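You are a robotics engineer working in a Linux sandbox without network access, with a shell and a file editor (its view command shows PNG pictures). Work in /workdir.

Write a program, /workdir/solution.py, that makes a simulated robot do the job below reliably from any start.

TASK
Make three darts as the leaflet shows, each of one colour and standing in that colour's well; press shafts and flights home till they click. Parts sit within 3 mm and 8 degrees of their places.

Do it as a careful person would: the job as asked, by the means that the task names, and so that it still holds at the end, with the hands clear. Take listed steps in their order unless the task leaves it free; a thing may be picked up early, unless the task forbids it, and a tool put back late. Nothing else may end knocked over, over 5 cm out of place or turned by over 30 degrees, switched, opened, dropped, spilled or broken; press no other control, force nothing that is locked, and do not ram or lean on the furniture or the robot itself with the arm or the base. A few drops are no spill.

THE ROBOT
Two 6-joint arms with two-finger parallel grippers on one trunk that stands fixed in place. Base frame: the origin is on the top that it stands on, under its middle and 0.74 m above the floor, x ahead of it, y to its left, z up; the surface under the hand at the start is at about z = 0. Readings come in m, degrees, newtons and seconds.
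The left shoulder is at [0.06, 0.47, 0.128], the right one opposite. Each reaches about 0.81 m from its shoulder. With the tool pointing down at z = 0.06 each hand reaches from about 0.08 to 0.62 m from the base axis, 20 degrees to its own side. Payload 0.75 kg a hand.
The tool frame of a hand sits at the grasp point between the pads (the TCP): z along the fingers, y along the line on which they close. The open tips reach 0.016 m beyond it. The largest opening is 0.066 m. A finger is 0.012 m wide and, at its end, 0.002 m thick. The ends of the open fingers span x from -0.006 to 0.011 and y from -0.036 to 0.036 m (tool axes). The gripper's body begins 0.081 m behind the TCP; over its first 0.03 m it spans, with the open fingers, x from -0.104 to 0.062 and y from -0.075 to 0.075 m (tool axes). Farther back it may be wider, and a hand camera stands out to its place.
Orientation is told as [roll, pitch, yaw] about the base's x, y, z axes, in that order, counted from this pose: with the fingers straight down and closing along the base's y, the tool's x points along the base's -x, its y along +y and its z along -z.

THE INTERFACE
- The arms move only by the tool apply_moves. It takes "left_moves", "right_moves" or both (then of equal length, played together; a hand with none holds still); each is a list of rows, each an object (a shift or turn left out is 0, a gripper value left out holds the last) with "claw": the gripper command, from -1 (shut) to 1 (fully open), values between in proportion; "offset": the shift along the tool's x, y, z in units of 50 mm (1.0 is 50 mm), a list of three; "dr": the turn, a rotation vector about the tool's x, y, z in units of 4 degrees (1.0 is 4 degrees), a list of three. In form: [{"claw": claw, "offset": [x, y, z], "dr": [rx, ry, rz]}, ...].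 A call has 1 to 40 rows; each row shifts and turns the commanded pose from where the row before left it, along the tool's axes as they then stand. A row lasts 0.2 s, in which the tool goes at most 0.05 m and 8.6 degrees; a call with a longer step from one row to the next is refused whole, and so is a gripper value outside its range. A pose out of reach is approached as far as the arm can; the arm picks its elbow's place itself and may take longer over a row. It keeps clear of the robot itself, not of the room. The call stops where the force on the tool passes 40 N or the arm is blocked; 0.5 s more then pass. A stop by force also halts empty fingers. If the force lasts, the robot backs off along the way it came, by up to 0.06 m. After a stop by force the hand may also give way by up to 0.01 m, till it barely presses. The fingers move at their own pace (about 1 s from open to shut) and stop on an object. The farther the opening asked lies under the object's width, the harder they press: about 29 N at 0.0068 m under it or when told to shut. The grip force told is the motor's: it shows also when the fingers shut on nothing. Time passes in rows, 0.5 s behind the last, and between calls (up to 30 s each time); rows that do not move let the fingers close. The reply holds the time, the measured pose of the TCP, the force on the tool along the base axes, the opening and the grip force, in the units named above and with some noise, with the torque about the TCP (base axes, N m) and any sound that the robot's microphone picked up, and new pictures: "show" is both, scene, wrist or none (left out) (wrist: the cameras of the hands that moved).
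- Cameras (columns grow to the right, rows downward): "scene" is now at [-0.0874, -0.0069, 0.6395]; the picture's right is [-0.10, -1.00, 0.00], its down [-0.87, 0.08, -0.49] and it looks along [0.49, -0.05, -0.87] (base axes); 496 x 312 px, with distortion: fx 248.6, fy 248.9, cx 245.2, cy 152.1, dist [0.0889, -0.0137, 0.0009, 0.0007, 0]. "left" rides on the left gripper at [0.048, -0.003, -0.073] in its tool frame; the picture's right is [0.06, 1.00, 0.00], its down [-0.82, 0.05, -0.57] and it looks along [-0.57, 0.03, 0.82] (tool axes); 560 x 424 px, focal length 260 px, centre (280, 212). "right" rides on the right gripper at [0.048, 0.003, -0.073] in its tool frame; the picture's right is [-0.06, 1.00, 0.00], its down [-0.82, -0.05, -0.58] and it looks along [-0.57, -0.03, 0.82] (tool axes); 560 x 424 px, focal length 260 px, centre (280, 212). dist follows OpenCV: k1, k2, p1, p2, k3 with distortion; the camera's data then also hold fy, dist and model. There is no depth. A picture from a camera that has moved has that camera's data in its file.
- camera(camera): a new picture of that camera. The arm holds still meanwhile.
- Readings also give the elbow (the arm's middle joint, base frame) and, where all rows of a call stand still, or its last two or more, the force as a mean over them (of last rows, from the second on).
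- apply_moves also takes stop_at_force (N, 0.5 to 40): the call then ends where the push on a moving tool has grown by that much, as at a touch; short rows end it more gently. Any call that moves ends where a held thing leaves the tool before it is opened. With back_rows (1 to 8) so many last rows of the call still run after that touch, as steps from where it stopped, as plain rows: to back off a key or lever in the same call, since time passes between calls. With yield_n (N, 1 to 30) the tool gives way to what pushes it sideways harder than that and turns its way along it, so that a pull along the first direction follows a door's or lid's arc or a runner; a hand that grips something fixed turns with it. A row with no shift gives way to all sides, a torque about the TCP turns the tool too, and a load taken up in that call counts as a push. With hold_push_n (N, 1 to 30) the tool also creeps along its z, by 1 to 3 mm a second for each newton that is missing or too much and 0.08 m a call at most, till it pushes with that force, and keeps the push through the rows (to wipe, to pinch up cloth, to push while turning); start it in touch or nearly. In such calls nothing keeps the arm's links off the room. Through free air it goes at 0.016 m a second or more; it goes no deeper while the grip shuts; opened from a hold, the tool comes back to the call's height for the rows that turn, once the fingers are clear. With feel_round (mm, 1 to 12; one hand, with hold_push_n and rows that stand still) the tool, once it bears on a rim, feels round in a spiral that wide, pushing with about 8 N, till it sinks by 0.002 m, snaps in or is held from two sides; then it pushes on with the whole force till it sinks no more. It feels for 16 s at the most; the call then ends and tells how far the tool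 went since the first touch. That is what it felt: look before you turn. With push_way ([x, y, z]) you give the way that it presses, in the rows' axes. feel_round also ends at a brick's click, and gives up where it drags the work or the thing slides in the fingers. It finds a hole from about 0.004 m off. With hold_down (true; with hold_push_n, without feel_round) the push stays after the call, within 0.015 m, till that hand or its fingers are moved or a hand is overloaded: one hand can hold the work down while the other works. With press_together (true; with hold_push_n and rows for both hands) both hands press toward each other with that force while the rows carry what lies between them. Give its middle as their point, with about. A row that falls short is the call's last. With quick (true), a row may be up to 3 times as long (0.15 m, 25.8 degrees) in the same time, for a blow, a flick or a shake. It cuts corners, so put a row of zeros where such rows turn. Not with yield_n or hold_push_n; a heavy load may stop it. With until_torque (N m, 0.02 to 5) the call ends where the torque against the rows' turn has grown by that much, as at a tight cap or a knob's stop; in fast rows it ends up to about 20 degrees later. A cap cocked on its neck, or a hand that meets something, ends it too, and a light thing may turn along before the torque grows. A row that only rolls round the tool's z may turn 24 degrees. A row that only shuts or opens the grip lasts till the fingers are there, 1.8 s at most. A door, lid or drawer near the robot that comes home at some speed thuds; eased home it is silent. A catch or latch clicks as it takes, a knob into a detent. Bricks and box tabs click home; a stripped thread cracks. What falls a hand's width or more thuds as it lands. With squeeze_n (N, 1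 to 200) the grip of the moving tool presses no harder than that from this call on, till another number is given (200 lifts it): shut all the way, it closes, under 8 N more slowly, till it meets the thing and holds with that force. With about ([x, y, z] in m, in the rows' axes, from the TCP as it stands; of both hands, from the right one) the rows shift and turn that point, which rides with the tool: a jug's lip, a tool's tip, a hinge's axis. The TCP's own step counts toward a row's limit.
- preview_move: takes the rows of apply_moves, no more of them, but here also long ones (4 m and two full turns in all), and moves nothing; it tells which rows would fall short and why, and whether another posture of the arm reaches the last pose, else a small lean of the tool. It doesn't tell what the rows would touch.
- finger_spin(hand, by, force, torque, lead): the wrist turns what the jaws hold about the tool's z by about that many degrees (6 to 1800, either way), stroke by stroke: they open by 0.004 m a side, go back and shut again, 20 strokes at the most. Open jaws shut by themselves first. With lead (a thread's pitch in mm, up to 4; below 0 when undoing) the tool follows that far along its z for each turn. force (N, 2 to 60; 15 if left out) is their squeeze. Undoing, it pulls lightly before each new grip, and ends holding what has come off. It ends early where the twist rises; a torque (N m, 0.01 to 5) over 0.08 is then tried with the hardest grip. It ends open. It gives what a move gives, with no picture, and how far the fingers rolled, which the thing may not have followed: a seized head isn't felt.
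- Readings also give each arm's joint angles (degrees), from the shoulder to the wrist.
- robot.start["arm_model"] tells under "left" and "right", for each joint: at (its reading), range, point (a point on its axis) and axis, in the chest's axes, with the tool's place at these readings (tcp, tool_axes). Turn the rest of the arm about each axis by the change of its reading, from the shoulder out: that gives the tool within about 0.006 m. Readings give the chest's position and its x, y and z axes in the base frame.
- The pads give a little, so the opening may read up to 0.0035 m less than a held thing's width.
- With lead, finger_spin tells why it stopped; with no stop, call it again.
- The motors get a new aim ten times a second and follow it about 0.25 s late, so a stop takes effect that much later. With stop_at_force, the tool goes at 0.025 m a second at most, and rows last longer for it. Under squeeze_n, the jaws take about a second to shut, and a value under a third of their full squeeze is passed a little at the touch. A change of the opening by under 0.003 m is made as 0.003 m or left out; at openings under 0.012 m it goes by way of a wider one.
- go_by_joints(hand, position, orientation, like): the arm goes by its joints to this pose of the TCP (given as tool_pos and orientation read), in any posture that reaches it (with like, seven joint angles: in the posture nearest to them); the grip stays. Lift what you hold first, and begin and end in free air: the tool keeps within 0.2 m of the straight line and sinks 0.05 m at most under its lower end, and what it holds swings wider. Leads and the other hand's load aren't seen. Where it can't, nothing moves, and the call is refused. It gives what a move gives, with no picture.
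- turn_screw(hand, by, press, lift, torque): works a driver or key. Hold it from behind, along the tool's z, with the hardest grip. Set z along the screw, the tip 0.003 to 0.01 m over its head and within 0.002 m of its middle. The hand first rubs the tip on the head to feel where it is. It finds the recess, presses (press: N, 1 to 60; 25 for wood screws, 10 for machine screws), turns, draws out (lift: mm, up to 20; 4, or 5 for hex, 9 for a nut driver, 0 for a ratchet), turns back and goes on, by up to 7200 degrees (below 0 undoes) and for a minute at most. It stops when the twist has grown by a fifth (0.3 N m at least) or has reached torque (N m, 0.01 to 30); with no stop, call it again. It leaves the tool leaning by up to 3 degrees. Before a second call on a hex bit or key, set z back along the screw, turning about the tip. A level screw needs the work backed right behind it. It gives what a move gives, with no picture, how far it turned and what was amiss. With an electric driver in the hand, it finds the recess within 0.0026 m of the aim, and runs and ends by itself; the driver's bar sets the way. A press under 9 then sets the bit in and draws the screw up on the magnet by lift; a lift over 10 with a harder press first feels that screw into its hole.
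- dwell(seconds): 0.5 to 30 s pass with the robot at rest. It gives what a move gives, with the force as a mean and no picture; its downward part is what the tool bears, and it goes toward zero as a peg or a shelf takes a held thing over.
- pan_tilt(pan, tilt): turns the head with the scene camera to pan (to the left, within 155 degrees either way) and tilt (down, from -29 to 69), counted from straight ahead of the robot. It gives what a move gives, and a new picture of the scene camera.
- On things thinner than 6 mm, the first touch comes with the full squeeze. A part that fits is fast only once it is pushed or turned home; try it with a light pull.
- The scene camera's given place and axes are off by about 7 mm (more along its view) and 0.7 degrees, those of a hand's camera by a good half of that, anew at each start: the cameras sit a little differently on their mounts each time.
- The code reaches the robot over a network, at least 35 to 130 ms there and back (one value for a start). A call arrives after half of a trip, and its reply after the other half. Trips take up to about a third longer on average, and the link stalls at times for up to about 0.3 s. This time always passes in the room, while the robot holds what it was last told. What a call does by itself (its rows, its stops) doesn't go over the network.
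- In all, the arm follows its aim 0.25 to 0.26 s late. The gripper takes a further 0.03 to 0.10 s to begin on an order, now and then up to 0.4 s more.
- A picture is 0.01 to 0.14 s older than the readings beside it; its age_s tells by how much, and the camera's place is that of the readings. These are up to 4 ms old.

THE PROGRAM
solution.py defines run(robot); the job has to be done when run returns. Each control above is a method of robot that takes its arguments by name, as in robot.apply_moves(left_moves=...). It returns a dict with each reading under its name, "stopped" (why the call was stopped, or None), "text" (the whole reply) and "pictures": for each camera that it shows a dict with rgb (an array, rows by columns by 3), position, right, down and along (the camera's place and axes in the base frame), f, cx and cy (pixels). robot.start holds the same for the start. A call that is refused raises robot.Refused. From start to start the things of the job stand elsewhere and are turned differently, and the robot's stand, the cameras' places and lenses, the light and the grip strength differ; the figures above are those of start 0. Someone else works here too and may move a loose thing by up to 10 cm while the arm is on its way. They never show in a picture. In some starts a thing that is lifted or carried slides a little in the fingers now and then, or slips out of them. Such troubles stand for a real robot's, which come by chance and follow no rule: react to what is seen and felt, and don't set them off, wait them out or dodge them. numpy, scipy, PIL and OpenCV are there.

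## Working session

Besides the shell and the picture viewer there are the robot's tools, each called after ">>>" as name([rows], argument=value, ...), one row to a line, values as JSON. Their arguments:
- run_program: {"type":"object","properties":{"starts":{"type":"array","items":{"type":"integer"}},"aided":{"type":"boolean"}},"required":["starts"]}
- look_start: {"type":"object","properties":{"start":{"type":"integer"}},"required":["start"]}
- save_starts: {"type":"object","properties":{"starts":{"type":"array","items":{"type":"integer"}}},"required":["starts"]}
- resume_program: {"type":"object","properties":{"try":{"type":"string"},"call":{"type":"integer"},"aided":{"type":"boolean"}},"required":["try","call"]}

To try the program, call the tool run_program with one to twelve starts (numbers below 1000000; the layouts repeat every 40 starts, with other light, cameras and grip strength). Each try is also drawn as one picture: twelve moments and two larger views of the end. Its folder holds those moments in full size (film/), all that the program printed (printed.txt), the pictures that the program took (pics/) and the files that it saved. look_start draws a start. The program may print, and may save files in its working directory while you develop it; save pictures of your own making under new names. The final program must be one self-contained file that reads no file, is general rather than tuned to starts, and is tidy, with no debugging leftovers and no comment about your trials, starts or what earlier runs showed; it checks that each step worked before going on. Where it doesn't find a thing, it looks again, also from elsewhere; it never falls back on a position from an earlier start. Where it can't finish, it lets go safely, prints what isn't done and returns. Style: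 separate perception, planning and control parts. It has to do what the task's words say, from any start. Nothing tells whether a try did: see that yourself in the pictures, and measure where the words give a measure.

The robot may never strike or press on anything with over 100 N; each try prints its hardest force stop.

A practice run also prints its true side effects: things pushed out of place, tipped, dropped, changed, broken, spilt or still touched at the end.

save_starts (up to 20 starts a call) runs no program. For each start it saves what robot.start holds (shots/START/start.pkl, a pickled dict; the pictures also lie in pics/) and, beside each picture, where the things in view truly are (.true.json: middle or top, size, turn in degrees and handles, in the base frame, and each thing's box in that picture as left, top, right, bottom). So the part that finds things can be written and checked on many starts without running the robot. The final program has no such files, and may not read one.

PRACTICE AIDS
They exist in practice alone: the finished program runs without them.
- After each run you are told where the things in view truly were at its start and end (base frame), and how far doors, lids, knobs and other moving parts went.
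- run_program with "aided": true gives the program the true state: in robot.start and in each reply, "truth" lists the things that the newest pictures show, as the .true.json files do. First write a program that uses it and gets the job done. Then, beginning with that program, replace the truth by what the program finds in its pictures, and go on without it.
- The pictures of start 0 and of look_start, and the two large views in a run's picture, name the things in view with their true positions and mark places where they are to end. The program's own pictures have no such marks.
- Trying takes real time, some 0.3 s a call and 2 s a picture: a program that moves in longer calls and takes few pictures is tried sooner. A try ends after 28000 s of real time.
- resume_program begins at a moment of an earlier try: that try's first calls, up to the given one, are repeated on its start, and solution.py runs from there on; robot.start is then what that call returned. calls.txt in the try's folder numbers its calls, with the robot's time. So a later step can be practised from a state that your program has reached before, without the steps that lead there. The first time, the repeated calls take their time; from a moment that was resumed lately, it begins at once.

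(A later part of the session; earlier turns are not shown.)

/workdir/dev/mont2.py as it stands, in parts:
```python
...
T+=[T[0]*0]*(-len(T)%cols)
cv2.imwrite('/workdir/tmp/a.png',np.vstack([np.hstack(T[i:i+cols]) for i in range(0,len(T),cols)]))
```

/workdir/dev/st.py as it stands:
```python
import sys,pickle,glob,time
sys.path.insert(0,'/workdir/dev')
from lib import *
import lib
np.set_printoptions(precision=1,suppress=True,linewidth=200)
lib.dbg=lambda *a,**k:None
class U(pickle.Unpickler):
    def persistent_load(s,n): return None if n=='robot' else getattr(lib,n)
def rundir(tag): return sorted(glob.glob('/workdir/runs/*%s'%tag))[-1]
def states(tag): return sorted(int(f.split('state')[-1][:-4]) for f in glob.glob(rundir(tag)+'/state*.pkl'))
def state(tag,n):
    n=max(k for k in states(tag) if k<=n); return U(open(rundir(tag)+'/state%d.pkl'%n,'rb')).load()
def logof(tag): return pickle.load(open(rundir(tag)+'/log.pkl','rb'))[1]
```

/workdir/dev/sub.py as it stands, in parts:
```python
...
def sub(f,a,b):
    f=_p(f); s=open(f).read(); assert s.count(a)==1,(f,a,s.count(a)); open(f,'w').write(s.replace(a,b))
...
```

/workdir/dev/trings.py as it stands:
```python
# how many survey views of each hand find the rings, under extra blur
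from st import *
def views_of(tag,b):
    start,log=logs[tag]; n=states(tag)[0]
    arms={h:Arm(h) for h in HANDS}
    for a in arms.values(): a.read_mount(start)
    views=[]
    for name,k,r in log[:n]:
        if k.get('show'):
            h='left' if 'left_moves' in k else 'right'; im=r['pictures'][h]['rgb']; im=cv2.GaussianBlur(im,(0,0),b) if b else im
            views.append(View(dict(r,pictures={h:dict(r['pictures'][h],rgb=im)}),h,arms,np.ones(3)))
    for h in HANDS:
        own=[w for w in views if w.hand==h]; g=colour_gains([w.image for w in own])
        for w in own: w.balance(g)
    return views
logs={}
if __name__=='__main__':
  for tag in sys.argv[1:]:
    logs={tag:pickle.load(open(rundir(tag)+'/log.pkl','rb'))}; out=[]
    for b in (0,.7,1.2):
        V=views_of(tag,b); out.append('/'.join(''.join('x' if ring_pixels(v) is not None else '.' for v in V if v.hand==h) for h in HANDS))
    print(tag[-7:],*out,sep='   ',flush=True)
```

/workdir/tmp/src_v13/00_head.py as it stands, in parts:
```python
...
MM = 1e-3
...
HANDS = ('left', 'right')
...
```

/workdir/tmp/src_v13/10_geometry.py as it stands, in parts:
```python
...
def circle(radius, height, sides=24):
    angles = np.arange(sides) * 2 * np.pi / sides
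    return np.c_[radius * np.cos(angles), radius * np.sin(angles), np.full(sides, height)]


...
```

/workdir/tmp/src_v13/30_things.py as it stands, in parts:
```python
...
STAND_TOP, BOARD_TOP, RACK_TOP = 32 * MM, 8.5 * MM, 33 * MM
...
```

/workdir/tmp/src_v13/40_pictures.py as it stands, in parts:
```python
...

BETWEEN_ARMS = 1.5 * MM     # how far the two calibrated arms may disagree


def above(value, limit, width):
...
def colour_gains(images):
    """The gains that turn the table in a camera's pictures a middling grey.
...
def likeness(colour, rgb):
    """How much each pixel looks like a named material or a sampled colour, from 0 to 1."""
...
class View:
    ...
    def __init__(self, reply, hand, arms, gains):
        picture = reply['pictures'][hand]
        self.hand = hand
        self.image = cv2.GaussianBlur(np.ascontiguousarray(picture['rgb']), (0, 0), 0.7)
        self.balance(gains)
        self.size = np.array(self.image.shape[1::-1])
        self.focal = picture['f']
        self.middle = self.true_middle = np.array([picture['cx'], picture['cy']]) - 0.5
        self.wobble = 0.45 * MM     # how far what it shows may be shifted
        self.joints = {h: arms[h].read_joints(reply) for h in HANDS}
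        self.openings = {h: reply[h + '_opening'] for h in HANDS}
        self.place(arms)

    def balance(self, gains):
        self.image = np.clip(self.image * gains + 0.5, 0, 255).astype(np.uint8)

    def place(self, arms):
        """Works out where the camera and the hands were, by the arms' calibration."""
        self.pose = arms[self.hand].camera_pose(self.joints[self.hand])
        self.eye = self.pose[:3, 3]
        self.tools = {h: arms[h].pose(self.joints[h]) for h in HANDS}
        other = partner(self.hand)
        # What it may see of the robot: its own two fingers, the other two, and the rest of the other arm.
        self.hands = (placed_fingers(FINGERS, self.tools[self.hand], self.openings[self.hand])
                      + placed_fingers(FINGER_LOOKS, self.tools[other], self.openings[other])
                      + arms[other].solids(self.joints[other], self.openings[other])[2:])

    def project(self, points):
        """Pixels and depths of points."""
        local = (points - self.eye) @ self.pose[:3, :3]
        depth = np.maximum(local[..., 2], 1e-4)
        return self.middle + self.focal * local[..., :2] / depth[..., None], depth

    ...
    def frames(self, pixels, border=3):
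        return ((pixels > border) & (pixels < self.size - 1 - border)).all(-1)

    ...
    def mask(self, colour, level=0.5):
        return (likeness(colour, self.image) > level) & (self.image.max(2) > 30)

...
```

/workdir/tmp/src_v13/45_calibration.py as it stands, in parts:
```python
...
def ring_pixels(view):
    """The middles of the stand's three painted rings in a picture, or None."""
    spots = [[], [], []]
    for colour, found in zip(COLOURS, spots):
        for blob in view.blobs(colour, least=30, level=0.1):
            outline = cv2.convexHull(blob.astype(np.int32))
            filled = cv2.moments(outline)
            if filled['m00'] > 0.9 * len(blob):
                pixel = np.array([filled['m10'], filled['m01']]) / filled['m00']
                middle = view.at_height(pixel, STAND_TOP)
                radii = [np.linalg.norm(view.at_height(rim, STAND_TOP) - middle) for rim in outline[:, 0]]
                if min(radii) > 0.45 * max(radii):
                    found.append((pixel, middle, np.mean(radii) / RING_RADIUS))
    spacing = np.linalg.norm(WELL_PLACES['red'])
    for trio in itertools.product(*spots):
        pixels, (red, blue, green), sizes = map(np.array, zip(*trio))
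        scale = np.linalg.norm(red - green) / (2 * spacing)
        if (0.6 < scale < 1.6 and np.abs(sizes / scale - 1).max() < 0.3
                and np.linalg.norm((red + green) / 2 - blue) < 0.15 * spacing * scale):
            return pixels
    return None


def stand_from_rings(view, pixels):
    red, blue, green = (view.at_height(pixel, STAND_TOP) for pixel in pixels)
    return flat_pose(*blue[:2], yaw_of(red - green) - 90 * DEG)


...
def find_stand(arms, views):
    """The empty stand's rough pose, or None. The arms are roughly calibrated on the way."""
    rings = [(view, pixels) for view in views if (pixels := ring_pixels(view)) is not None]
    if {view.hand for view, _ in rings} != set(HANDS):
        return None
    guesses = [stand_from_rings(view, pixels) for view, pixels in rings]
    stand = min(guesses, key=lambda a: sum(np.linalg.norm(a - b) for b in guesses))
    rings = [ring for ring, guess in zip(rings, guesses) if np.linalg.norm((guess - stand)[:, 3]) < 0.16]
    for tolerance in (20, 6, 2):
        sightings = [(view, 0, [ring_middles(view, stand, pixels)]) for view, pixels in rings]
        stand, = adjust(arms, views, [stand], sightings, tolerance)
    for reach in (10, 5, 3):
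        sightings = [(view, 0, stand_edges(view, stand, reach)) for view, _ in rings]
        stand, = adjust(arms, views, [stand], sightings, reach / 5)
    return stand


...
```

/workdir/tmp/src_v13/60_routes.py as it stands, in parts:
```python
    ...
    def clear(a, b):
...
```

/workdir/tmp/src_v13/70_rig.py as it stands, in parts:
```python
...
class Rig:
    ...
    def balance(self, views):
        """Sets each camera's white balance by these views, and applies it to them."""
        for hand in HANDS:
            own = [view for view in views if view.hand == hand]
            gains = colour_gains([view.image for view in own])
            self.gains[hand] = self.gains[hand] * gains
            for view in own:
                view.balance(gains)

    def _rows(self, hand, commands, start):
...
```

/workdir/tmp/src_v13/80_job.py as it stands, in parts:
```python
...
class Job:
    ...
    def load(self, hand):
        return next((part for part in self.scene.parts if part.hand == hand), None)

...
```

```bash
cd /workdir; cat src/80_job.py | head -330
```

```text
# =============================================================================
# The job
# =============================================================================

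ATTEMPTS = 12           # at each step of each dart
REPLANS = 4             # how many plans that find no way count as one attempt
ENTERED = 3.5 * MM      # a part that is this far past a mouth is in it
# How far above its mouth a part is lined up: more than the hand overshoots when it holds a part that way.
LINE_UP_HEIGHTS = {NOSE: 5 * MM, SHAFT: 7.5 * MM, COLLAR: 6 * MM, FLIGHT: 4 * MM}
SINKING_DRIFT = 0.3 * MM        # how far a hand strays from its shoulder as it starts to go down


class Job:
    def __init__(self, robot):
        self.rig = Rig(robot)
        self.arms = self.rig.arms
        self.scene = None
        self.spoilt = set()     # darts that have left their wells
        self.clearings_left = 4     # how many more times a part may be moved just to make room round the stand

    # ---- getting about ----

    def load(self, hand):
        return next((part for part in self.scene.parts if part.hand == hand), None)

    def carried(self, part):
        return self.rig.tool(part.hand) @ part.held

    def free_hands(self, point):
        """The empty hands, the nearer to a point first."""
        return sorted((hand for hand in HANDS if not self.load(hand)),
                      key=lambda hand: np.linalg.norm(self.arms[hand].shoulder - point))

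    def obstacles(self, hand):
        """Everything that a hand has to keep clear of, the other arm and its load included."""
        solids = self.scene.things() + self.scene.tops() + self.rig.solids(partner(hand))
        if load := self.load(partner(hand)):
            solids.append(load.kind.solid.at(self.carried(load)))
        return solids

    def make_room(self, hand, postures):
        """Sends the other hand home if it is in the way of these postures."""
        solids = [solid for joints in postures for solid in self.arms[hand].solids(joints, FULL_OPENING)]
        if least_gap(solids, self.rig.solids(partner(hand)), 30 * MM) < 30 * MM:
            self.go_home(partner(hand))

    def go_home(self, hand):
        if self.scene:
            self.travel(hand, home_joints(self.arms[hand]), alone=True)
        else:
            self.rig.follow(hand, [home_joints(self.arms[hand])])

    def travel(self, hand, joints, opening=None, alone=False):
        """Takes a hand to a posture. Unless it is to manage alone, the other hand makes way if need be."""
        rig, load = self.rig, self.load(hand)
        widest = max(rig.opening(hand), opening or 0)
        alone = alone or bool(self.load(partner(hand)))
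        for margin in ROUTE_MARGINS[:2 if alone else 1]:
            route = plan_route(self.arms[hand], rig.joints[hand], joints, widest, self.obstacles(hand), margin,
                               load and load.kind.solid.at(load.held))
            if route and rig.reaches(hand, route):
                dbg('  travel', hand, len(route), joints / DEG, margin / MM)
                return rig.follow(hand, route, opening)
        if alone:
            self.bar(hand, joints)
        self.go_home(partner(hand))
        self.travel(hand, joints, opening, alone=True)

    def bar(self, hand, joints):
        """Gives up on a posture, and has later plans avoid it."""
        self.arms[hand].barred.append(joints)
        raise NoWay(f'the {hand} hand finds no clear way')

    def retreat(self, hand):
        """Draws an empty hand back along its fingers."""
        rig = self.rig
        rig.glide(hand, plan_retreat(self.arms[hand], rig.tool(hand), rig.opening(hand), self.obstacles(hand)))

    # ---- looking ----

    def overview(self, aside):
        """Views from raised postures all over the table, with the waists turned a little aside."""
        rig, views = self.rig, []
        for hand, arm in self.arms.items():
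            for joints in survey_joints(arm) + np.r_[aside, np.zeros(5)]:
                with contextlib.suppress(NoWay):
                    if self.scene is None and rig.reaches(hand, [joints]):
                        rig.follow(hand, [joints])
                    elif self.scene and least_gap(arm.solids(joints, FULL_OPENING), self.obstacles(hand), 1) > 0.025:
                        self.travel(hand, joints, FULL_OPENING)
                    else:
                        continue
                    views += rig.look(hand)
        return views

    def survey(self):
        """Photographs the table with both hands, calibrates the arms and finds everything anew."""
        views = []
        for aside, earlier in ((0, self.scene), (6 * DEG, None), (-6 * DEG, self.scene)):
            for hand in HANDS:
                self.go_home(hand)
            fresh = self.overview(aside)
            self.rig.balance(fresh)
            views += fresh
            arms = copy.deepcopy(self.arms)
            if scene := calibrate(arms, views, earlier):
                break
        else:
            raise Setback('the stand and the boards are not found')
        self.arms.update(arms)
        if self.scene:
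            scene.take_over(self.scene)
        self.scene = scene
        self.check_darts(views)
        find_parts(scene, views)
        dbg('  survey', scene.stand[:3, 3] / MM, [str(part) for part in scene.missing()])

    def check_stand(self):
        """Looks down on the stand with an empty hand, in case it has been moved."""
        middle, views = carry(self.scene.stand, Z * STAND_TOP), []
        for _ in range(2):
            views += self.look_at(middle, 0.1, fresh_side(middle, views, 65 * DEG, 0.3))
        follow_stand(self.scene, views)

    def check_darts(self, views):
        """Strikes off the darts that are no longer seen in their wells. A lone nose is merely loose again."""
        for dart in COLOURS:
            parts = [part for part in self.scene.parts if part.dart == dart]
            if parts and is_gone(parts[:2][-1], views, self.scene):
                dbg('  review: gone', dart)
                if len(parts) == 1:
                    parts[0].lose(parts[0].point(0.5))
                else:
                    self.spoilt.add(dart)

    def aim_camera(self, hand, marks, wish, subject=None, reserved=(), shunned=()):
        """Takes an empty hand to where it sees the marks; tells whether there was such a place."""
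        scene, shunned = self.scene, list(shunned)
        hiders = scene.things(subject) + scene.tops(sunk=MM) + self.rig.solids(partner(hand))
        for _ in range(4):
            joints = plan_view(self.arms[hand], self.rig.joints[hand], marks, wish,
                               self.obstacles(hand) + list(reserved), hiders, shunned)
            if joints is None:
                break
            with contextlib.suppress(NoWay):
                self.travel(hand, joints, FULL_OPENING, alone=True)
                return True
            shunned.append(joints)
        return False

    def look_at(self, point, radius, wish, subject=None):
        """Views of a place from the nearest empty hand that can see it; none if neither can."""
        for hand in self.free_hands(point):
            if self.aim_camera(hand, point + circle(radius, 0, 8), wish, subject):
                return self.rig.look(hand)
        return []

    def search(self, part, spots):
        """Looks at spots on the table, each from several sides, until a missing part is found."""
        for spot in spots:
            spot, views = np.r_[spot[:2], self.scene.floor(spot) + 25 * MM], []
            for dip in (65, 40, 40):
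                if part.pose is None:
                    views += self.look_at(spot, 30 * MM, fresh_side(spot, views, dip * DEG, 0.24))
                    find_parts(self.scene, views)
                    dbg('  search', part, spot / MM, len(views), part.pose is not None and part.point(0.5) / MM, part.dart)

    def inspect(self, part):
        """Takes close looks at a part, to be sure of how it rests and which end is which."""
        scene, looks = self.scene, []
        for _ in range(3):
            point = part.point(0.5)
            if part.kind is SHAFT:
                looks += self.look_at(point, SHAFT.length / 2, fresh_side(point, looks, 65 * DEG, 0.2), part)
            else:
                looks += self.look_at(point, 10 * MM, end_on(part.pose[:3, 2], point, looks), part)
            views = looks if confirm(part, looks, scene) is False else list(dict.fromkeys(part.views + looks))
            part.lose(point)
            find_parts(scene, views)
            dbg('  inspect', part, part.pose is not None and (part.pose[:3, 2], end_evidence(part, part.pose, looks, scene)), watch=(part, None, looks[-1:]) if part.pose is not None else None)
            if part.pose is None:
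                raise Setback(f'the {part} is not where it was')
            if part.kind is COLLAR or end_evidence(part, part.pose, looks, scene) > PLAIN_EVIDENCE:
                break
        part.inspected = True

    # ---- taking and leaving ----

    def reach_for(self, part, pick):
        """Brings the open fingers round a part, looking at it from just behind the grip and again in it.

        Returns the tool's pose that the grip calls for as the part was last seen.
        """
        rig, hand, tool = self.rig, pick.station.arm.hand, pick.station.tool
        grip, behind, halfway, *_, lifted = pick.station.postures
        self.make_room(hand, pick.station.postures)
        self.travel(hand, behind, pick.station.openings[0])
        if not rig.reaches(hand, [halfway, grip, lifted]):
            self.bar(hand, grip)
        for looks, (leeway, twist) in enumerate(((12 * MM, 25 * DEG), (6 * MM, 10 * DEG), (3 * MM, 10 * DEG))):
            views = rig.look(hand)
            seen = confirm(part, views, self.scene)
            earlier, tool = tool, levelled(part.kind, part.pose) @ invert(pick.held)
            moved = np.linalg.norm(carry(tool, Z * TIP) - carry(earlier, Z * TIP))
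            turned = np.linalg.norm(twist_of(invert(earlier) @ tool)[3:])
            miss = carry(invert(rig.tool(hand)) @ tool, Z * TIP) - Z * TIP
            dbg('  reach', seen, 'moved %.1f turned %.1f' % (moved / MM, turned / DEG), miss / MM, watch=(part, None, views) if looks else None)
            if seen is False or not (seen or looks) or moved > leeway or turned > twist:
                part.lose(part.point(0.5))
                raise Setback(f'the {part} is not where it was')
            if not looks and (moved > 4 * MM or turned > 7 * DEG):
                raise NoWay(f'the {part} calls for another grip')
            if looks == 2 or np.linalg.norm(miss) < 2 * MM:
                return tool
            if not looks:
                rig.glide(hand, tool @ shift(-Z * 12 * MM))
            if not rig.settle(hand, tool, Z * TIP, -tool[:3, 2] * 8 * MM, 1.2 * MM):
                self.bar(hand, grip)

    def pick(self, part, pick):
        """Takes a part and lifts it."""
        rig, kind, hand = self.rig, part.kind, pick.station.arm.hand
        tool = self.reach_for(part, pick)
        held = squared(kind, invert(rig.tool(hand)) @ tool @ as_held(kind, pick))
        part.lose(part.point(0.5))
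        opening = rig.grip(hand, 0, FIN_SQUEEZE if is_by_fin(kind, held) else FULL_SQUEEZE)
        dbg('  grip', opening / MM, rig.reply[hand + '_grip_force'], 'purchase', purchase(kind, held) / MM)
        if not fills(kind, held, opening):
            rig.grip(hand, pick.station.openings[0])
            raise Setback(f'the fingers missed the {part}')
        part.hand, part.held = hand, held
        rig.glide(hand, shift(Z * LIFT) @ rig.tool(hand))

    def hover(self, part, goal):
        """Takes a carried part above its goal and returns the Station there."""
        _, station = plan_place(self.scene, self.arms[part.hand], part, part.held, goal)
        if station is None:
            raise BadGrip(f'the {part} cannot be put in place as it is held')
        self.make_room(part.hand, station.postures)
        self.travel(part.hand, station.postures[-1])
        return station

    def release(self, part):
        """Takes the push off and opens the fingers. The part then counts as missing until it is seen."""
        rig, hand, point = self.rig, part.hand, self.carried(part)[:3, 3]
        rig.relax(hand)
        rig.grip(hand, width_of(part.kind, part.held) + FINGER_ROOM)
        part.lose(point)

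    def set_down(self, part, goal):
        """Leaves a carried part on a spare spot."""
        rig, hand = self.rig, part.hand
        station = self.hover(part, goal)
        rig.glide(hand, shift(Z * 8 * MM) @ station.tool)
        rig.settle(hand, station.tool, part.held[:3, 3], Z * 6 * MM, 2 * MM)
        self.release(part)
        self.retreat(hand)

    def shove(self, part, start, end):
        """Pushes a part along with the shut fingertips, from one Station to another."""
        rig, hand, point = self.rig, start.arm.hand, part.point(0.5)
        self.make_room(hand, start.postures + end.postures)
        self.travel(hand, start.postures[1], 0)
        seen = confirm(part, rig.look(hand), self.scene)
        if seen is False or np.linalg.norm(part.point(0.5) - point) > 4 * MM:
            part.lose(point)
            raise Setback(f'the {part} is not where it was')
        if not rig.settle(hand, start.tool, Z * TIP, -start.tool[:3, 2] * 8 * MM, 1.5 * MM):
            self.bar(hand, start.postures[0])
        part.lose(point + (end.tool - start.tool)[:3, 3])
        rig.glide(hand, end.tool, step=4 * MM)
        self.retreat(hand)

    def dislodge(self, part):
        """Gets a part that cannot be fitted from where it is to any other place: lifted if possible, or pushed."""
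        if picks := plan_picks(self.scene, self.arms, part, part.pose, any_end=True):
            self.pick(part, min(picks, key=lambda pick: pick.cost))
            self.unload(part.hand)
        elif stations := plan_shove(self.scene, self.arms, part):
            self.shove(part, *stations)
        else:
            raise Setback(f'no hand can get at the {part}')

    def clear_round_stand(self):
        """Moves the parts that the darts would box in, before the first shaft goes up."""
        while self.clearings_left and (parts := boxed_in_later(self.scene, self.arms)):
            self.clearings_left -= 1
            dbg(parts[0], 'FREE early by ')
            self.dislodge(parts[0])
            self.search(parts[0], [parts[0].last])
        self.clearings_left = 0

    # ---- fitting ----

    def aligned(self, part, goal, height):
        """The tool pose that holds a carried part upright, some way above its mouth."""
        spin = turn(Z * yaw_of(self.carried(part)[:, 0]))
        return shift(goal.target.point(1) + Z * height) @ spin @ invert(part.held)

    def offset(self, part, goal):
        """From the mouth to a carried part's lower end."""
        return self.carried(part)[:3, 3] - goal.target.point(1)

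    def depth(self, part, goal):
        dbg('   in', self.offset(part, goal) / MM, self.rig.reply[part.hand + '_contact_force'], self.rig.reply[part.hand + '_grip_force'], self.rig.reply.get('heard'))
        return -self.offset(part, goal)[2]

    def watch(self, part, goal, station, across, shunned):
        """Aims the empty hand's camera at a carried part and its mouth, at right angles to a direction."""
        target = goal.target
        reserved = [solid for joints in station.postures for solid in self.arms[part.hand].solids(joints, 0.03)]
        marks = np.vstack([carry(self.carried(part), cylinder(part.kind.radius, 0, 8 * MM, 6)),
                           carry(target.pose, circle(target.kind.radius, target.kind.length, 12))])
        self.aim_camera(partner(part.hand), marks, side_on(across), target, reserved, shunned)

    def look_at_load(self, part):
        """Views of a carried part from its own hand and from the watching one."""
        views = self.rig.look(part.hand, partner(part.hand))
        register_by_fingers(views[1], part.kind.painted.at(self.carried(part)), self.carried(part)[:3, 3])
        return views

    def line_up(self, part, goal, shunned):
        """Brings a carried part just above its mouth by what both cameras see, and returns the Station.

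        The watching hand keeps away from the `shunned` postures, and adds its own to them.
        """
        rig, hand, watcher, target = self.rig, part.hand, partner(part.hand), goal.target
        for _ in range(3):
            station, believed = self.hover(part, goal), part.held
            self.watch(part, goal, station, np.cross(rig.tool(hand)[:3, 1], Z), shunned)
```

```bash
cd /workdir; cat src/80_job.py | tail -n +331
```

```text
            views = self.look_at_load(part)
            if not measure_held(part, views, self.scene):
                raise BadGrip(f'the {part} is not seen in the fingers')
            dbg('   purchase', purchase(part.kind, part.held) / MM)
            if goal.pressed and purchase(part.kind, part.held) < FIRM_PURCHASE:
                raise BadGrip(f'the {part} has slid to the edge of the pads')
            if angle_between(part.held[:3, 2], believed[:3, 2]) < 4 * DEG:
                break
        alignment, height, moves = Alignment(part, target, self.scene), HOVER, 0
        lead = unit((self.arms[hand].shoulder - target.point(1)) * (X + Y)) * SINKING_DRIFT
        for _ in range(7):
            variances, directions = np.linalg.eigh(alignment.add(views))
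            offset, lean = self.offset(part, goal), angle_between(self.carried(part)[:3, 2], Z)
            dbg('  line up', offset / MM, 'lean %.1f' % (lean / DEG), 'sd', np.sqrt(variances) / MM, watch=(part, target, views))
            if height < HOVER and variances[1] > (0.5 * MM) ** 2 and moves < 2:
                moves += 1
                shunned.append(rig.joints[watcher])
                self.watch(part, goal, station, directions[:, 1], shunned)
            elif height < HOVER and np.linalg.norm((offset - lead)[:2]) < 0.8 * MM and lean < 2.5 * DEG:
                break
            else:
                height = LINE_UP_HEIGHTS[part.kind] if lean < 5 * DEG else HOVER
                rig.settle(hand, shift(lead) @ self.aligned(part, goal, height), part.held[:3, 3], Z * 8 * MM,
                           np.array([0.55, 0.55, 2]) * MM)
            views = self.look_at_load(part)
        shunned.append(rig.joints[watcher])
        return station

    def lower(self, part, goal, drop, free):
        """Lowers a lined-up part by `drop` past the mouth, or until it meets resistance; returns its depth.

        `free` is the lift force felt in free air. Once a collar is threaded it is
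        held so lightly that it turns with the shaft instead of wedging on it.
        """
        rig, hand, start = self.rig, part.hand, self.rig.tool(part.hand)
        first = depth = self.depth(part, goal)
        aim, eased = max(depth, MM), False
        while aim < drop + 6 * MM and not (eased and depth > drop - 2 * MM):
            aim += np.clip(min(depth, (drop - depth) / 1.5), 3 * MM, 20 * MM)
            with contextlib.suppress(NoWay):
                rig.glide(hand, shift(-Z * (aim - first)) @ start, step=max(2.5 * MM, depth / 5), freedom=0)
            depth = self.depth(part, goal)
            expected = goal.pressed or depth > drop - 4 * MM
            if part.kind is COLLAR and depth > ENTERED and not eased:
                eased = rig.grip(hand, 0, squeeze=3)
            elif rig.lift_force(hand) > free + (3.5 if expected else 6) or aim > depth + 7 * MM:
                break
        return depth

    def ease_in(self, part, goal, free):
        """Draws a part that has caught on the rim back over the mouth under a light push; tells whether it sinks."""
        rig, hand, line = self.rig, part.hand, self.aligned(part, goal, 0)
        caught = depth = self.depth(part, goal)
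        for _ in range(6):
            excess = rig.lift_force(hand) - free - 5
            rig.push(hand, shift(-Z * depth) @ line, 0.5 * excess * Z)
            depth = self.depth(part, goal)
            if depth > max(caught + 1.5 * MM, ENTERED):
                dbg('  EASED', part)
                return True
        return False

    def press(self, part, goal, free, clicks):
        """Pushes a part down ever harder, until the robot's count of clicks is reached or it will not go in."""
        rig, hand, line = self.rig, part.hand, self.aligned(part, goal, 0)
        depth = self.depth(part, goal)
        for _ in range(16):
            force = rig.lift_force(hand) - free
            astray = np.linalg.norm(self.offset(part, goal)[:2]) > 7 * MM or depth > goal.depth + 8 * MM
            if rig.clicks >= clicks or astray or force > (28 if depth > 5 * MM else 8):
                break
            rig.push(hand, shift(-Z * depth) @ line, -3 * Z)
            depth = self.depth(part, goal)

    def has_entered(self, part, goal):
        """Takes the push off a part and looks whether its lower end is inside the mouth."""
        self.rig.relax(part.hand)
        views = self.look_at_load(part)
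        if measure_held(part, views, self.scene):
            with contextlib.suppress(Setback):
                Alignment(part, goal.target, self.scene).add(views)
        dbg('  entered?', self.offset(part, goal) / MM, watch=(part, goal.target, views))
        return self.depth(part, goal) > ENTERED / 2 and np.linalg.norm(self.offset(part, goal)[:2]) < 3 * MM

    def drive(self, part, goal, station):
        """Takes a lined-up part down to its seat, pressing it if it has to click; tells whether it has entered."""
        rig, host = self.rig, goal.target
        free, clicks = rig.lift_force(part.hand), rig.clicks + 1 + host.unclicked
        drop = goal.depth - np.clip((station.tool @ part.held - goal.poses[0])[2, 3], 0, max(goal.slides))
        depth = self.lower(part, goal, drop, free)
        if depth < ENTERED + MM and self.ease_in(part, goal, free):
            depth = self.lower(part, goal, drop, free)
        if not goal.pressed:
            return depth > (ENTERED if part.kind is COLLAR else max(0.65 * drop, ENTERED + MM))
        for _ in range(3):
            self.press(part, goal, free, clicks)
            if rig.clicks >= clicks:
                break
            if rig.clicks < clicks - host.unclicked and not self.has_entered(part, goal):
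                return False
        part.unclicked = rig.clicks < clicks
        host.unclicked &= part.unclicked
        return True

    def insert(self, part, dart):
        """Puts a carried part in its place on a dart, and makes sure that it is there."""
        rig, scene, hand, shunned = self.rig, self.scene, part.hand, []
        for _ in range(4):
            goal = goal_for(scene, dart)
            station = self.line_up(part, goal, shunned)
            _save(self, part, goal, station)
            if self.drive(part, goal, station):
                break
            dbg('  JAM', part)
            self.withdraw(hand)
            if not part.hand:
                raise Setback(f'the {part} was pushed out of the fingers')
        else:
            raise BadGrip(f'the {part} does not go in')
        seated = scene.seat(dart) @ turn(Z * yaw_of(self.carried(part)[:, 0]))
        sure = goal.pressed and not part.unclicked
        self.release(part)
        if sure:
            part.pose, part.dart = seated, dart
        self.retreat(hand)
        if not sure:
            views = rig.look(hand, partner(hand))
            find_parts(scene, views)
            self.search(part, [seated[:3, 3]])
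            dbg('  placed', part, part.dart, len(part.views), part.pose is not None and refine([f := resting_fit(part, part.pose)], part.views, scene) is not None and np.array([f.support([v]) for v in part.views]) * 10, 'NOCLICK' * goal.pressed, watch=(part, goal.target, views))
            if part.kind is NOSE and part.pose is not None and not (
                    part.dart and hole_evidence(part, part.pose, views, scene) > PLAIN_EVIDENCE):
                self.inspect(part)
        if scene.wanted(dart) is part.kind:
            raise Setback(f'the {part} did not end in its place')

    # ---- the steps ----

    def fetch(self, kind, dart):
        """Picks up a dart's next part, by way of a spare spot if it lies awkwardly, and returns it."""
        scene, goal = self.scene, goal_for(self.scene, dart)
        choice = [part for part in scene.parts
                  if part.kind is kind and not part.dart and part.colour in (dart, 'brass')]
        for detours_left in (2, 1, 0):
            for part in choice:
                if part.pose is not None and not part.stands() and kind is not FLIGHT and not part.inspected:
                    self.inspect(part)
            plans = [(*plan_transfer(scene, part, plan_picks(scene, self.arms, part, part.pose), goal), part)
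                     for part in choice if part.pose is not None]
            if not plans:
                raise Setback(f'the {choice[0]} is not found')
            cost, pick, part = min(plans, key=lambda plan: plan[0])
            detour = (detours_left and cost > FAIR_COST
                      and plan_detour(scene, self.arms, part, goal, min(cost - 1.5, WORST_COST)))
            if detour:
                dbg(part, 'DETOUR', cost, detour[0].cost, is_endwise(detour[0].held))
                self.pick(part, detour[0])
                self.set_down(part, detour[1])
            elif pick:
                dbg(part, 'by', pick.station.arm.hand, 'cost %.1f' % cost, 'tilt', angle_between(Z, -as_held(kind, pick)[:3, 2]) / DEG)
                self.pick(part, pick)
                return part
            elif detours_left:
                dbg(part, 'FREE by ')
                self.dislodge(part)
            else:
                break
            self.search(part, [part.last])
        raise Setback(f'no hand can take the {choice[0]} to its place')

    def withdraw(self, hand):
        """Draws a hand away from what it may touch: back if it is empty, up with its load."""
        rig, load = self.rig, self.load(hand)
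        rig.relax(hand)
        if load and not fills(load.kind, load.held, rig.opening(hand)):
            load.lose(self.carried(load)[:3, 3])
            print(f'The {load} has slipped out of the fingers.')
            load = None
        with contextlib.suppress(NoWay):
            if load:
                solid = load.kind.solid.at(self.carried(load))
                lowest = solid.points[:, 2].min()
                tops = [other.point(1)[2] for other in self.scene.others()
                        if other.solid().gap(solid, 5 * MM) < 5 * MM]
                rig.glide(hand, shift(Z * (max(tops + [lowest]) + 15 * MM - lowest)) @ rig.tool(hand))
            elif least_gap(rig.solids(hand), self.obstacles(hand), 15 * MM) < 15 * MM:
                self.retreat(hand)

    def unload(self, hand):
        """Leaves what a hand carries on a clear spot."""
        if part := self.load(hand):
            goal = plan_set_down(self.scene, self.arms[hand], part, self.rig.tool(hand))
            if goal is None:
                raise Setback(f'there is no place to leave the {part}')
            self.set_down(part, goal)

    def recover(self, setback, failures):
        """Gets clear after a setback and looks at how things now are, the more thoroughly the more often it came."""
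        afresh = failures % 2 == 0
        for hand in HANDS:
            self.withdraw(hand)
        if any(map(self.load, HANDS)):
            self.check_stand()
        for hand in HANDS if afresh or isinstance(setback, BadGrip) else ():
            self.unload(hand)
        for part in self.scene.missing():
            if part.last is not None:
                self.search(part, [part.last])
        if len(self.free_hands(0 * Z)) == 2 and (afresh or self.scene.missing()):
            self.survey()
        for part in self.scene.missing() if failures == 3 else ():
            self.search(part, search_spots(self.scene.stand[:3, 3] if part.last is None else part.last))

    def begin(self):
        """Makes the first survey, more than once if need be; tells whether the furniture is found."""
        for _ in range(3):
            try:
                self.survey()
                return True
            except Exception as setback:
                print(f'Setback at the first look: {setback}.')
        return False

    def assemble(self):
        """Takes the leaflet's steps in order, each for all three darts."""
        failures, blocks, trouble = Counter(), 0, None
        while steps := [(kind, dart) for kind in STEPS for dart in COLOURS[::-1] if dart not in self.spoilt
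                        and self.scene.wanted(dart) is kind and failures[kind, dart] < ATTEMPTS]:
            kind, dart = steps[0]
            try:
                if trouble:
                    self.recover(*trouble)
                    trouble = None
                    continue
                _save(self)
                for hand in HANDS:
                    if (load := self.load(hand)) and (load.kind is not kind or load.colour not in (dart, 'brass')):
                        self.unload(hand)
                if kind is SHAFT:
                    self.clear_round_stand()
                self.insert(self.load('left') or self.load('right') or self.fetch(kind, dart), dart)
            except Exception as setback:
                print(f'Setback with the {dart} dart: {setback}.')
                dbg('SETBACK', dart, kind.name, setback, '' if isinstance(setback, Setback) else traceback.format_exc())
                replan = isinstance(setback, NoWay) and len(self.free_hands(0 * Z)) == 2
                blocks += replan
                counted = not replan or blocks % REPLANS == 0
                failures[kind, dart] += counted
                trouble = None if trouble else (setback, failures[kind, dart] if counted else 1)

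    def finish(self):
        """Empties the hands, takes a last look at the darts and gets clear of them."""
        def last_look(hand):
            middle, across = carry(self.scene.stand, Z * 0.1), self.scene.stand[:3, 1]
            if self.aim_camera(hand, middle + circle(60 * MM, 0, 8), side_on(across, 0.24)):
                views.extend(self.rig.look(hand))

        views = []
        for action, hand in itertools.product((self.unload, last_look, self.go_home), HANDS):
            try:
                action(hand)
            except Exception as setback:
                print(f'Setback at the end: {setback}.')
        if views:
            self.check_darts(views)

    def shortcomings(self):
        """What is not done, in words."""
        for dart in COLOURS:
            if dart in self.spoilt:
                yield f'the {dart} dart is no longer seen in its well'
            elif kind := self.scene.wanted(dart):
                yield f'the {dart} dart still needs its {kind.name}'
        yield from (f'the {part} was not heard to click' for part in self.scene.parts if part.unclicked)


def run(robot):
    job = Job(robot)
    if not job.begin():
        print('Not done: no dart is made.')
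        return
    job.assemble()
    job.finish()
    print('\n'.join(f'Not done: {lack}.' for lack in job.shortcomings()) or 'All three darts are made.')
```

```bash
cd /workdir/dev; cat > tr2.py <<'E'
from trings import *
import trings
tag=sys.argv[1]; b=float(sys.argv[2])
trings.logs[tag]=pickle.load(open(rundir(tag)+'/log.pkl','rb'))
V=views_of(tag,b)
T=[t for t in trings.logs[tag][0]['truth'] if 'stand' in t['name']]
print(T[:1])
c=np.array(T[0].get('centre',T[0].get('top')))
tiles=[]
for v in V:
    p,d=v.project(np.r_[c[:2],STAND_TOP][None]); p=p[0]
    if not v.frames(p[None],-20)[0]: continue
    x,y=p.astype(int); im=np.pad(v.image,((120,120),(120,120),(0,0)))
    m=np.pad(np.stack([v.mask(k,.1) for k in ('red','green','blue')],-1).astype(np.uint8)*255,((120,120),(120,120),(0,0)))
    t=np.vstack([im[y+50:y+190,x+40:x+200],m[y+50:y+190,x+40:x+200]]).copy()
    cv2.putText(t,v.hand[0]+('x' if ring_pixels(v) is not None else '.')+' %.2f'%d[0],(2,14),0,.5,(255,255,0),1)
    tiles.append(t)
while len(tiles)%6: tiles.append(tiles[0]*0)
im=np.vstack([np.hstack(tiles[i:i+6]) for i in range(0,len(tiles),6)])
cv2.imwrite('/workdir/tmp/a.png',cv2.resize(im,None,fx=1.5,fy=1.5)[...,::-1])
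E
./py tr2.py 058_start2082 1.2
```

```text
[{'name': 'dart stand', 'centre': [0.248, -0.023, 0.016], 'size': [0.23, 0.08, 0.032], 'yaw': -83.0, 'tilt': 0, 'foot_top_z': [0.0, 0.032]}]
```

View /workdir/tmp/a.png

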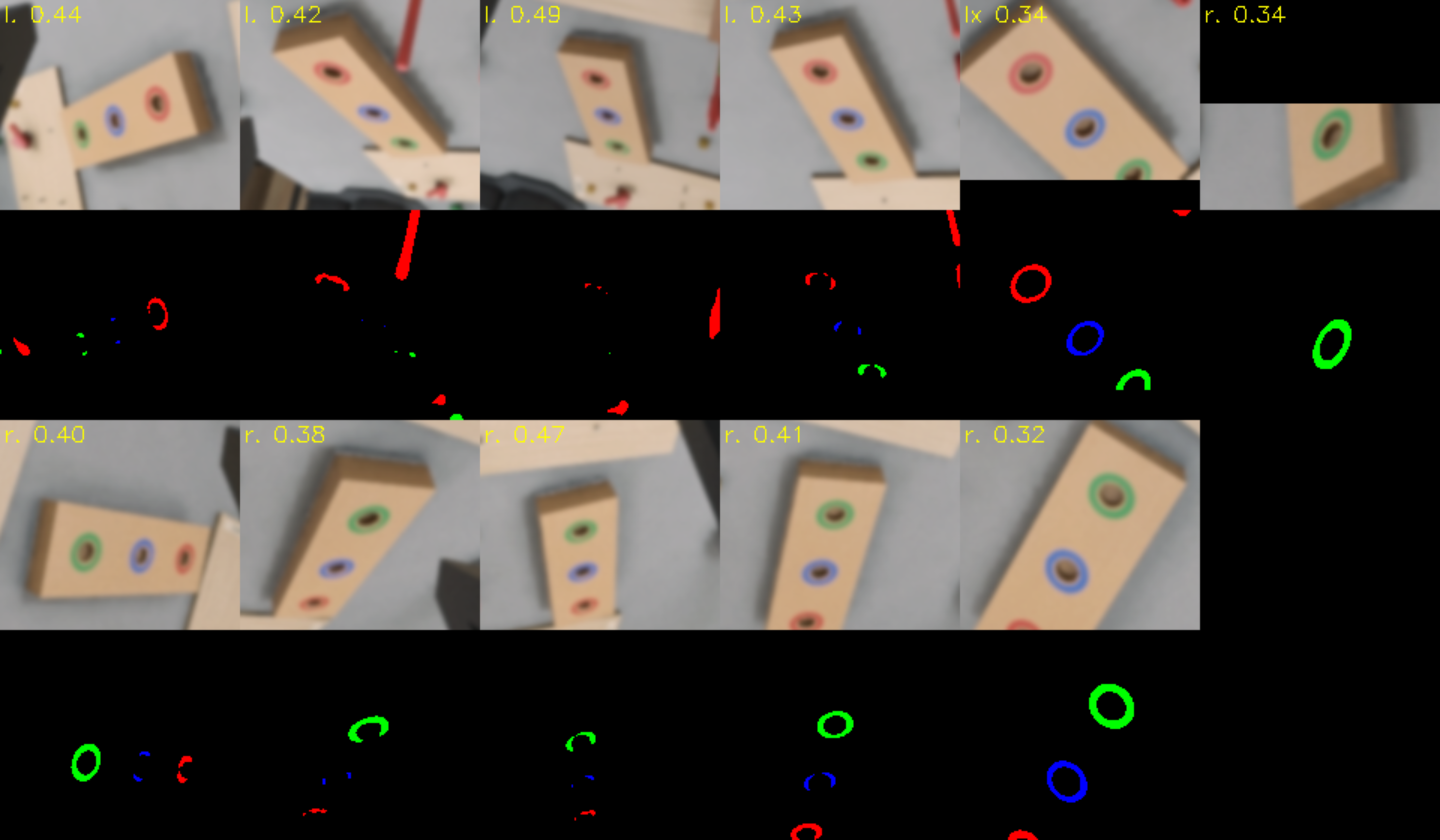

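```bash
cd /workdir/dev; cat > tr3.py <<'E'
from trings import *
import trings,copy
def sharp(v,a,s=2):
    w=copy.copy(v); w.image=cv2.addWeighted(v.image,1+a,cv2.GaussianBlur(v.image,(0,0),s),-a,0); return w
for tag in sys.argv[1:]:
    trings.logs.clear(); trings.logs[tag]=pickle.load(open(rundir(tag)+'/log.pkl','rb'))
    T=[t for t in trings.logs[tag][0]['truth'] if 'stand' in t['name']]
    c=np.array(T[0].get('centre',T[0].get('top')))
    def sym(v):
        p=ring_pixels(v)
        if p is None: return '.'
        return 'x' if np.linalg.norm(stand_from_rings(v,p)[:2,3]-c[:2])<.08 else '!'
    for b in (0,1.2,1.8):
        V=views_of(tag,b); out=[]
        for a,s in ((0,2),(1,2),(1.5,3),(2.5,3),(1.5,5)):
            out.append('/'.join(''.join(sym(sharp(v,a,s)) for v in V if v.hand==h) for h in HANDS))
        print(tag[-7:],b,*out,sep='  ',flush=True)
E
./py tr3.py 058_start2082 058_start2080 058_start2123 058_start1037 058_start2009 048_start275
```

```text
art2082  0  .....xx../.....x...  ..xxxxx../..x!!x...  ..xxxxx../..x!!x...  ..xxxxx../..x!!x...  ..xxxxx../..x!!x...
art2082  1.2  ......x../.........  ...x.xx../..x!!x...  ..xxxxx../..x!!x...  ..xxxxx../..x!!x...  ..xxxxx../..x!!x...
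art2082  1.8  ......x../......x..  ......x../.........  ...xxxx../..x!!x...  ..xxxxx../..x!!x...  ..xxxxx../..x!!x...
art2080  0  ..x..xx../.....xx..  ..x.xx!../..xxxxx..  ..x.xx!../..xxxxx..  ..x.xx!../..xxxxx..  ..x.xx!../..xxxx!..
art2080  1.2  ......x../......x..  ..x.xxx../..x..xx..  ..x.xx!../..xxxxx..  ..x.xx!../..xxxxx..  ..x.xx!../..xxxxx..
art2080  1.8  ......x../.........  ......x../......x..  ..x.xxx../..xxxxx..  ..x.xx!../..xxxxx..  ..x.xx!../..xxxxx..
art2123  0  ..xx.xx../..xx.xx..  ..xxxxx../..xxxxx..  ..xxxxx../..xxxxx..  ..xxxxx../..xxxxx..  ..xxxxx../..xxxx!..
art2123  1.2  ......x../.....xx..  ..xx.xx../..xx.xx..  ..xxxxx../..xxxxx..  ..xxxxx../..xxxxx..  ..xxxxx../..xxxxx..
art2123  1.8  ......x../......x..  .....xx../...x.xx..  ..xxxxx../..xx.xx..  ..xxxxx../..xxxxx..  ..xxxxx../..xxxxx..
art1037  0  ...x.xx../..xx.xx..  ..xxxxx../..xxxxx..  ..xxxxx../..xxxxx..  ..xxxxx../..xxxxx..  ..xxxxx../..xxxxx..
art1037  1.2  ...x.xx../.....xx..  ...xxxx../..xx.xx..  ..xxxxx../..xxxxx..  ..xxxxx../..xxxx!..  ..xxxxx../..xxxxx..
art1037  1.8  ......x../......x..  ...x.xx../...x.xx..  ...xxxx../..xx.xx..  ..xxxxx../..xxxxx..  ..xxxxx../..xxxxx..
art2009  0  .....xx../..x!!xx..  ..xxxxx../..x!!xx..  ..xxxxx../..x!!xx..  ..xxxxx../..x!!xx..  ..xxxx!../..x!!xx..
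art2009  1.2  ......x../..x..xx..  ....xxx../..x!!xx..  ..xxxxx../..x!!xx..  ..xxxxx../..x!!xx..  ..xxxxx../..x!!xx..
art2009  1.8  ......x../......x..  ......x../..x..xx..  ..xxxxx../..x!!xx..  ..xxxxx../..x!!xx..  ..x.xxx../..x!!xx..
tart275  0  ...x.xx../..xx.x!..  ..xxxxx../..xxxx!..  ..xxxxx../..xxxx!..  ..xxxx!../..xxxx!..  ..xxxx!../..xxxx!..
tart275  1.2  ......x../...x..!..  ...xxxx../..xxxx!..  ..xxxxx../..xxxx!..  ..xxxxx../..xxxx!..  ..xxxxx../..xxxx!..
tart275  1.8  ......x../......!..  ......x../...x..!..  ..xxxxx../..xxxx!..  ..xxxxx../..xxxx!..  ..xxxxx../..xxxx!..
```

```bash
cd /workdir/dev; cat > tr4.py <<'E'
from trings import *
import trings,copy
def sharp(v,a,s=2):
    w=copy.copy(v); w.image=cv2.addWeighted(v.image,1+a,cv2.GaussianBlur(v.image,(0,0),s),-a,0); return w
tiles=[]
for tag in sys.argv[1:]:
    trings.logs.clear(); trings.logs[tag]=pickle.load(open(rundir(tag)+'/log.pkl','rb'))
    T=[t for t in trings.logs[tag][0]['truth'] if 'stand' in t['name']]
    c=np.array(T[0].get('centre',T[0].get('top')))
    for v in views_of(tag,0):
        p=ring_pixels(sharp(v,1.5,3))
        if p is None: continue
        e=np.linalg.norm(stand_from_rings(v,p)[:2,3]-c[:2])
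        if e>.08:
            im=v.image.copy()
            for q in p: cv2.circle(im,tuple(q.astype(int)),14,(255,255,0),1)
            cv2.putText(im,'%s %.2f'%(tag[-4:],e),(2,20),0,.7,(255,255,0),2); tiles.append(cv2.resize(im,None,fx=.7,fy=.7))
print(len(tiles))
while len(tiles)%4: tiles.append(tiles[0]*0)
im=np.vstack([np.hstack(tiles[i:i+4]) for i in range(0,len(tiles),4)])
cv2.imwrite('/workdir/tmp/a.png',im[...,::-1])
E
./py tr4.py 058_start2082 058_start2080 058_start2009 048_start275
```

```text
6
```

View /workdir/tmp/a.png

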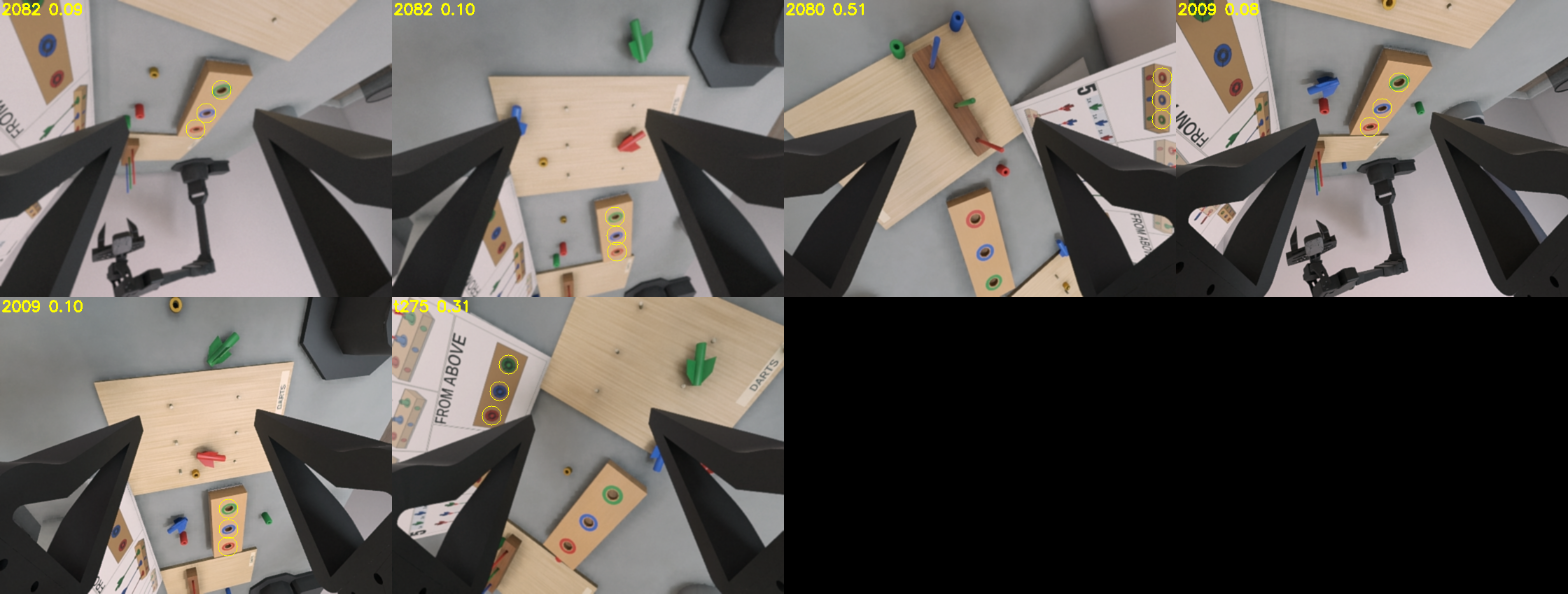

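```bash
cd /workdir; grep -n "\.image\b" src/*.py | grep -v "40_pictures"; cat > tmp/e.py <<'E'
from sub import *
f='src/40_pictures.py'
sub(f,"""        self.image = cv2.GaussianBlur(np.ascontiguousarray(picture['rgb']), (0, 0), 0.7)
        self.balance(gains)
""","""        self.raw = cv2.GaussianBlur(np.ascontiguousarray(picture['rgb']), (0, 0), 0.7)
        self.balance(gains)
""")
sub(f,"""    def balance(self, gains):
        self.image = np.clip(self.image * gains + 0.5, 0, 255).astype(np.uint8)
""","""    def balance(self, gains):
        \"\"\"Sets the white balance. Pale wood is the first to burn out, in its red, which is then given back.\"\"\"
        image = self.raw * gains
        burnt = self.raw[..., 0] > 252
        image[burnt] = np.minimum(image[burnt], image[burnt][:, :1] * WOOD_TINT)
        self.image = np.clip(image + 0.5, 0, 255).astype(np.uint8)

    def sharpened(self):
        \"\"\"A copy in which thin lines of paint have the colour back that blur has taken from them.\"\"\"
        view = copy.copy(self)
        view.image = cv2.addWeighted(self.image, 2.5, cv2.GaussianBlur(self.image, (0, 0), 3), -1.5, 0)
        return view
""")
sub(f,"""BETWEEN_ARMS = 1.5 * MM     # how far the two calibrated arms may disagree
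""","""BETWEEN_ARMS = 1.5 * MM     # how far the two calibrated arms may disagree
WOOD_TINT = (1, 0.9, 0.76)
""")
f='src/70_rig.py'
sub(f,"""            gains = colour_gains([view.image for view in own])
            self.gains[hand] = self.gains[hand] * gains
            for view in own:
                view.balance(gains)
""","""            self.gains[hand] = colour_gains([view.raw for view in own])
            for view in own:
                view.balance(self.gains[hand])
""")
f='src/45_calibration.py'
sub(f,"""    \"\"\"The middles of the stand's three painted rings in a picture, or None.\"\"\"
""","""    \"\"\"The middles of the stand's three painted rings in a picture, or None. Those on the leaflet lie farther off.\"\"\"
""")
sub(f,"""    for trio in itertools.product(*spots):
""","""    for trio in sorted(itertools.product(*spots), key=lambda trio: trio[1][1][0]):
""")
sub(f,"(pixels := ring_pixels(view)) is not None","(pixels := ring_pixels(view.sharpened())) is not None")
E
PYTHONPATH=dev dev/py tmp/e.py; dev/build.sh; cd dev; sed -i 's/colour_gains(\[w.image for w in own\])/colour_gains([w.raw for w in own])/' tstress.py trings.py; grep -ln "colour_gains\|\.balance(" *.py; cat > tw.py <<'E'
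from trings import *
import trings
for tag in sys.argv[1:]:
    trings.logs.clear(); trings.logs[tag]=pickle.load(open(rundir(tag)+'/log.pkl','rb'))
    V=views_of(tag,0)
    for h in HANDS:
        P=np.concatenate([v.image[::4,::4].reshape(-1,3) for v in V if v.hand==h]).astype(float); R=np.concatenate([v.raw[::4,::4].reshape(-1,3) for v in V if v.hand==h])
        w=(likeness('wood',P)>.5)&(P[:,0]>195)&(R[:,0]<250)
        print(tag[-7:],h,np.round(np.median(P[w]/P[w][:,:1],0),2),np.median(P[w],0),'burnt %.3f'%(R[:,0]>252).mean())
E
./py tw.py 058_start2080 058_start2082 058_start2013 058_start2123 058_start1037 058_start2009 048_start275
```

```text
src/50_parts.py:362:        rgb, coloured = view.image[window], view.mask(part.colour)[window]
src/70_rig.py:72:            gains = colour_gains([view.image for view in own])
cams.py
lib.py
recal.py
tcal.py
trings.py
tstress.py
wb.py
wb2.py
art2080 left [1.  0.9 0.8] [211. 185. 161.] burnt 0.000
art2080 right [nan nan nan] [nan nan nan] burnt 0.203
art2082 left [1.  0.9 0.8] [208. 185. 163.] burnt 0.000
art2082 right [1.  0.9 0.8] [206. 183. 163.] burnt 0.000
art2013 left [1.  0.9 0.8] [214. 188. 161.] burnt 0.000
art2013 right [1.  0.9 0.8] [212. 186. 159.] burnt 0.000
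art2123 left [1.  0.9 0.8] [212. 186. 162.] burnt 0.000
art2123 right [1.  0.9 0.8] [210. 184. 160.] burnt 0.003
art1037 left [1.  0.9 0.8] [218. 193. 164.] burnt 0.000
art1037 right [1.  0.9 0.7] [204. 179. 149.] burnt 0.107
art2009 left [1.  0.9 0.7] [222. 193. 164.] burnt 0.000
art2009 right [1.  0.9 0.7] [216. 188. 159.] burnt 0.000
tart275 left [1.  0.9 0.8] [217. 190. 164.] burnt 0.000
tart275 right [1.  0.9 0.8] [211. 186. 158.] burnt 0.000
numpy/_core/fromnumeric.py:3860: RuntimeWarning: Mean of empty slice.
  return _methods._mean(a, axis=axis, dtype=dtype,
numpy/_core/_methods.py:136: RuntimeWarning: invalid value encountered in divide
  ret = um.true_divide(
```

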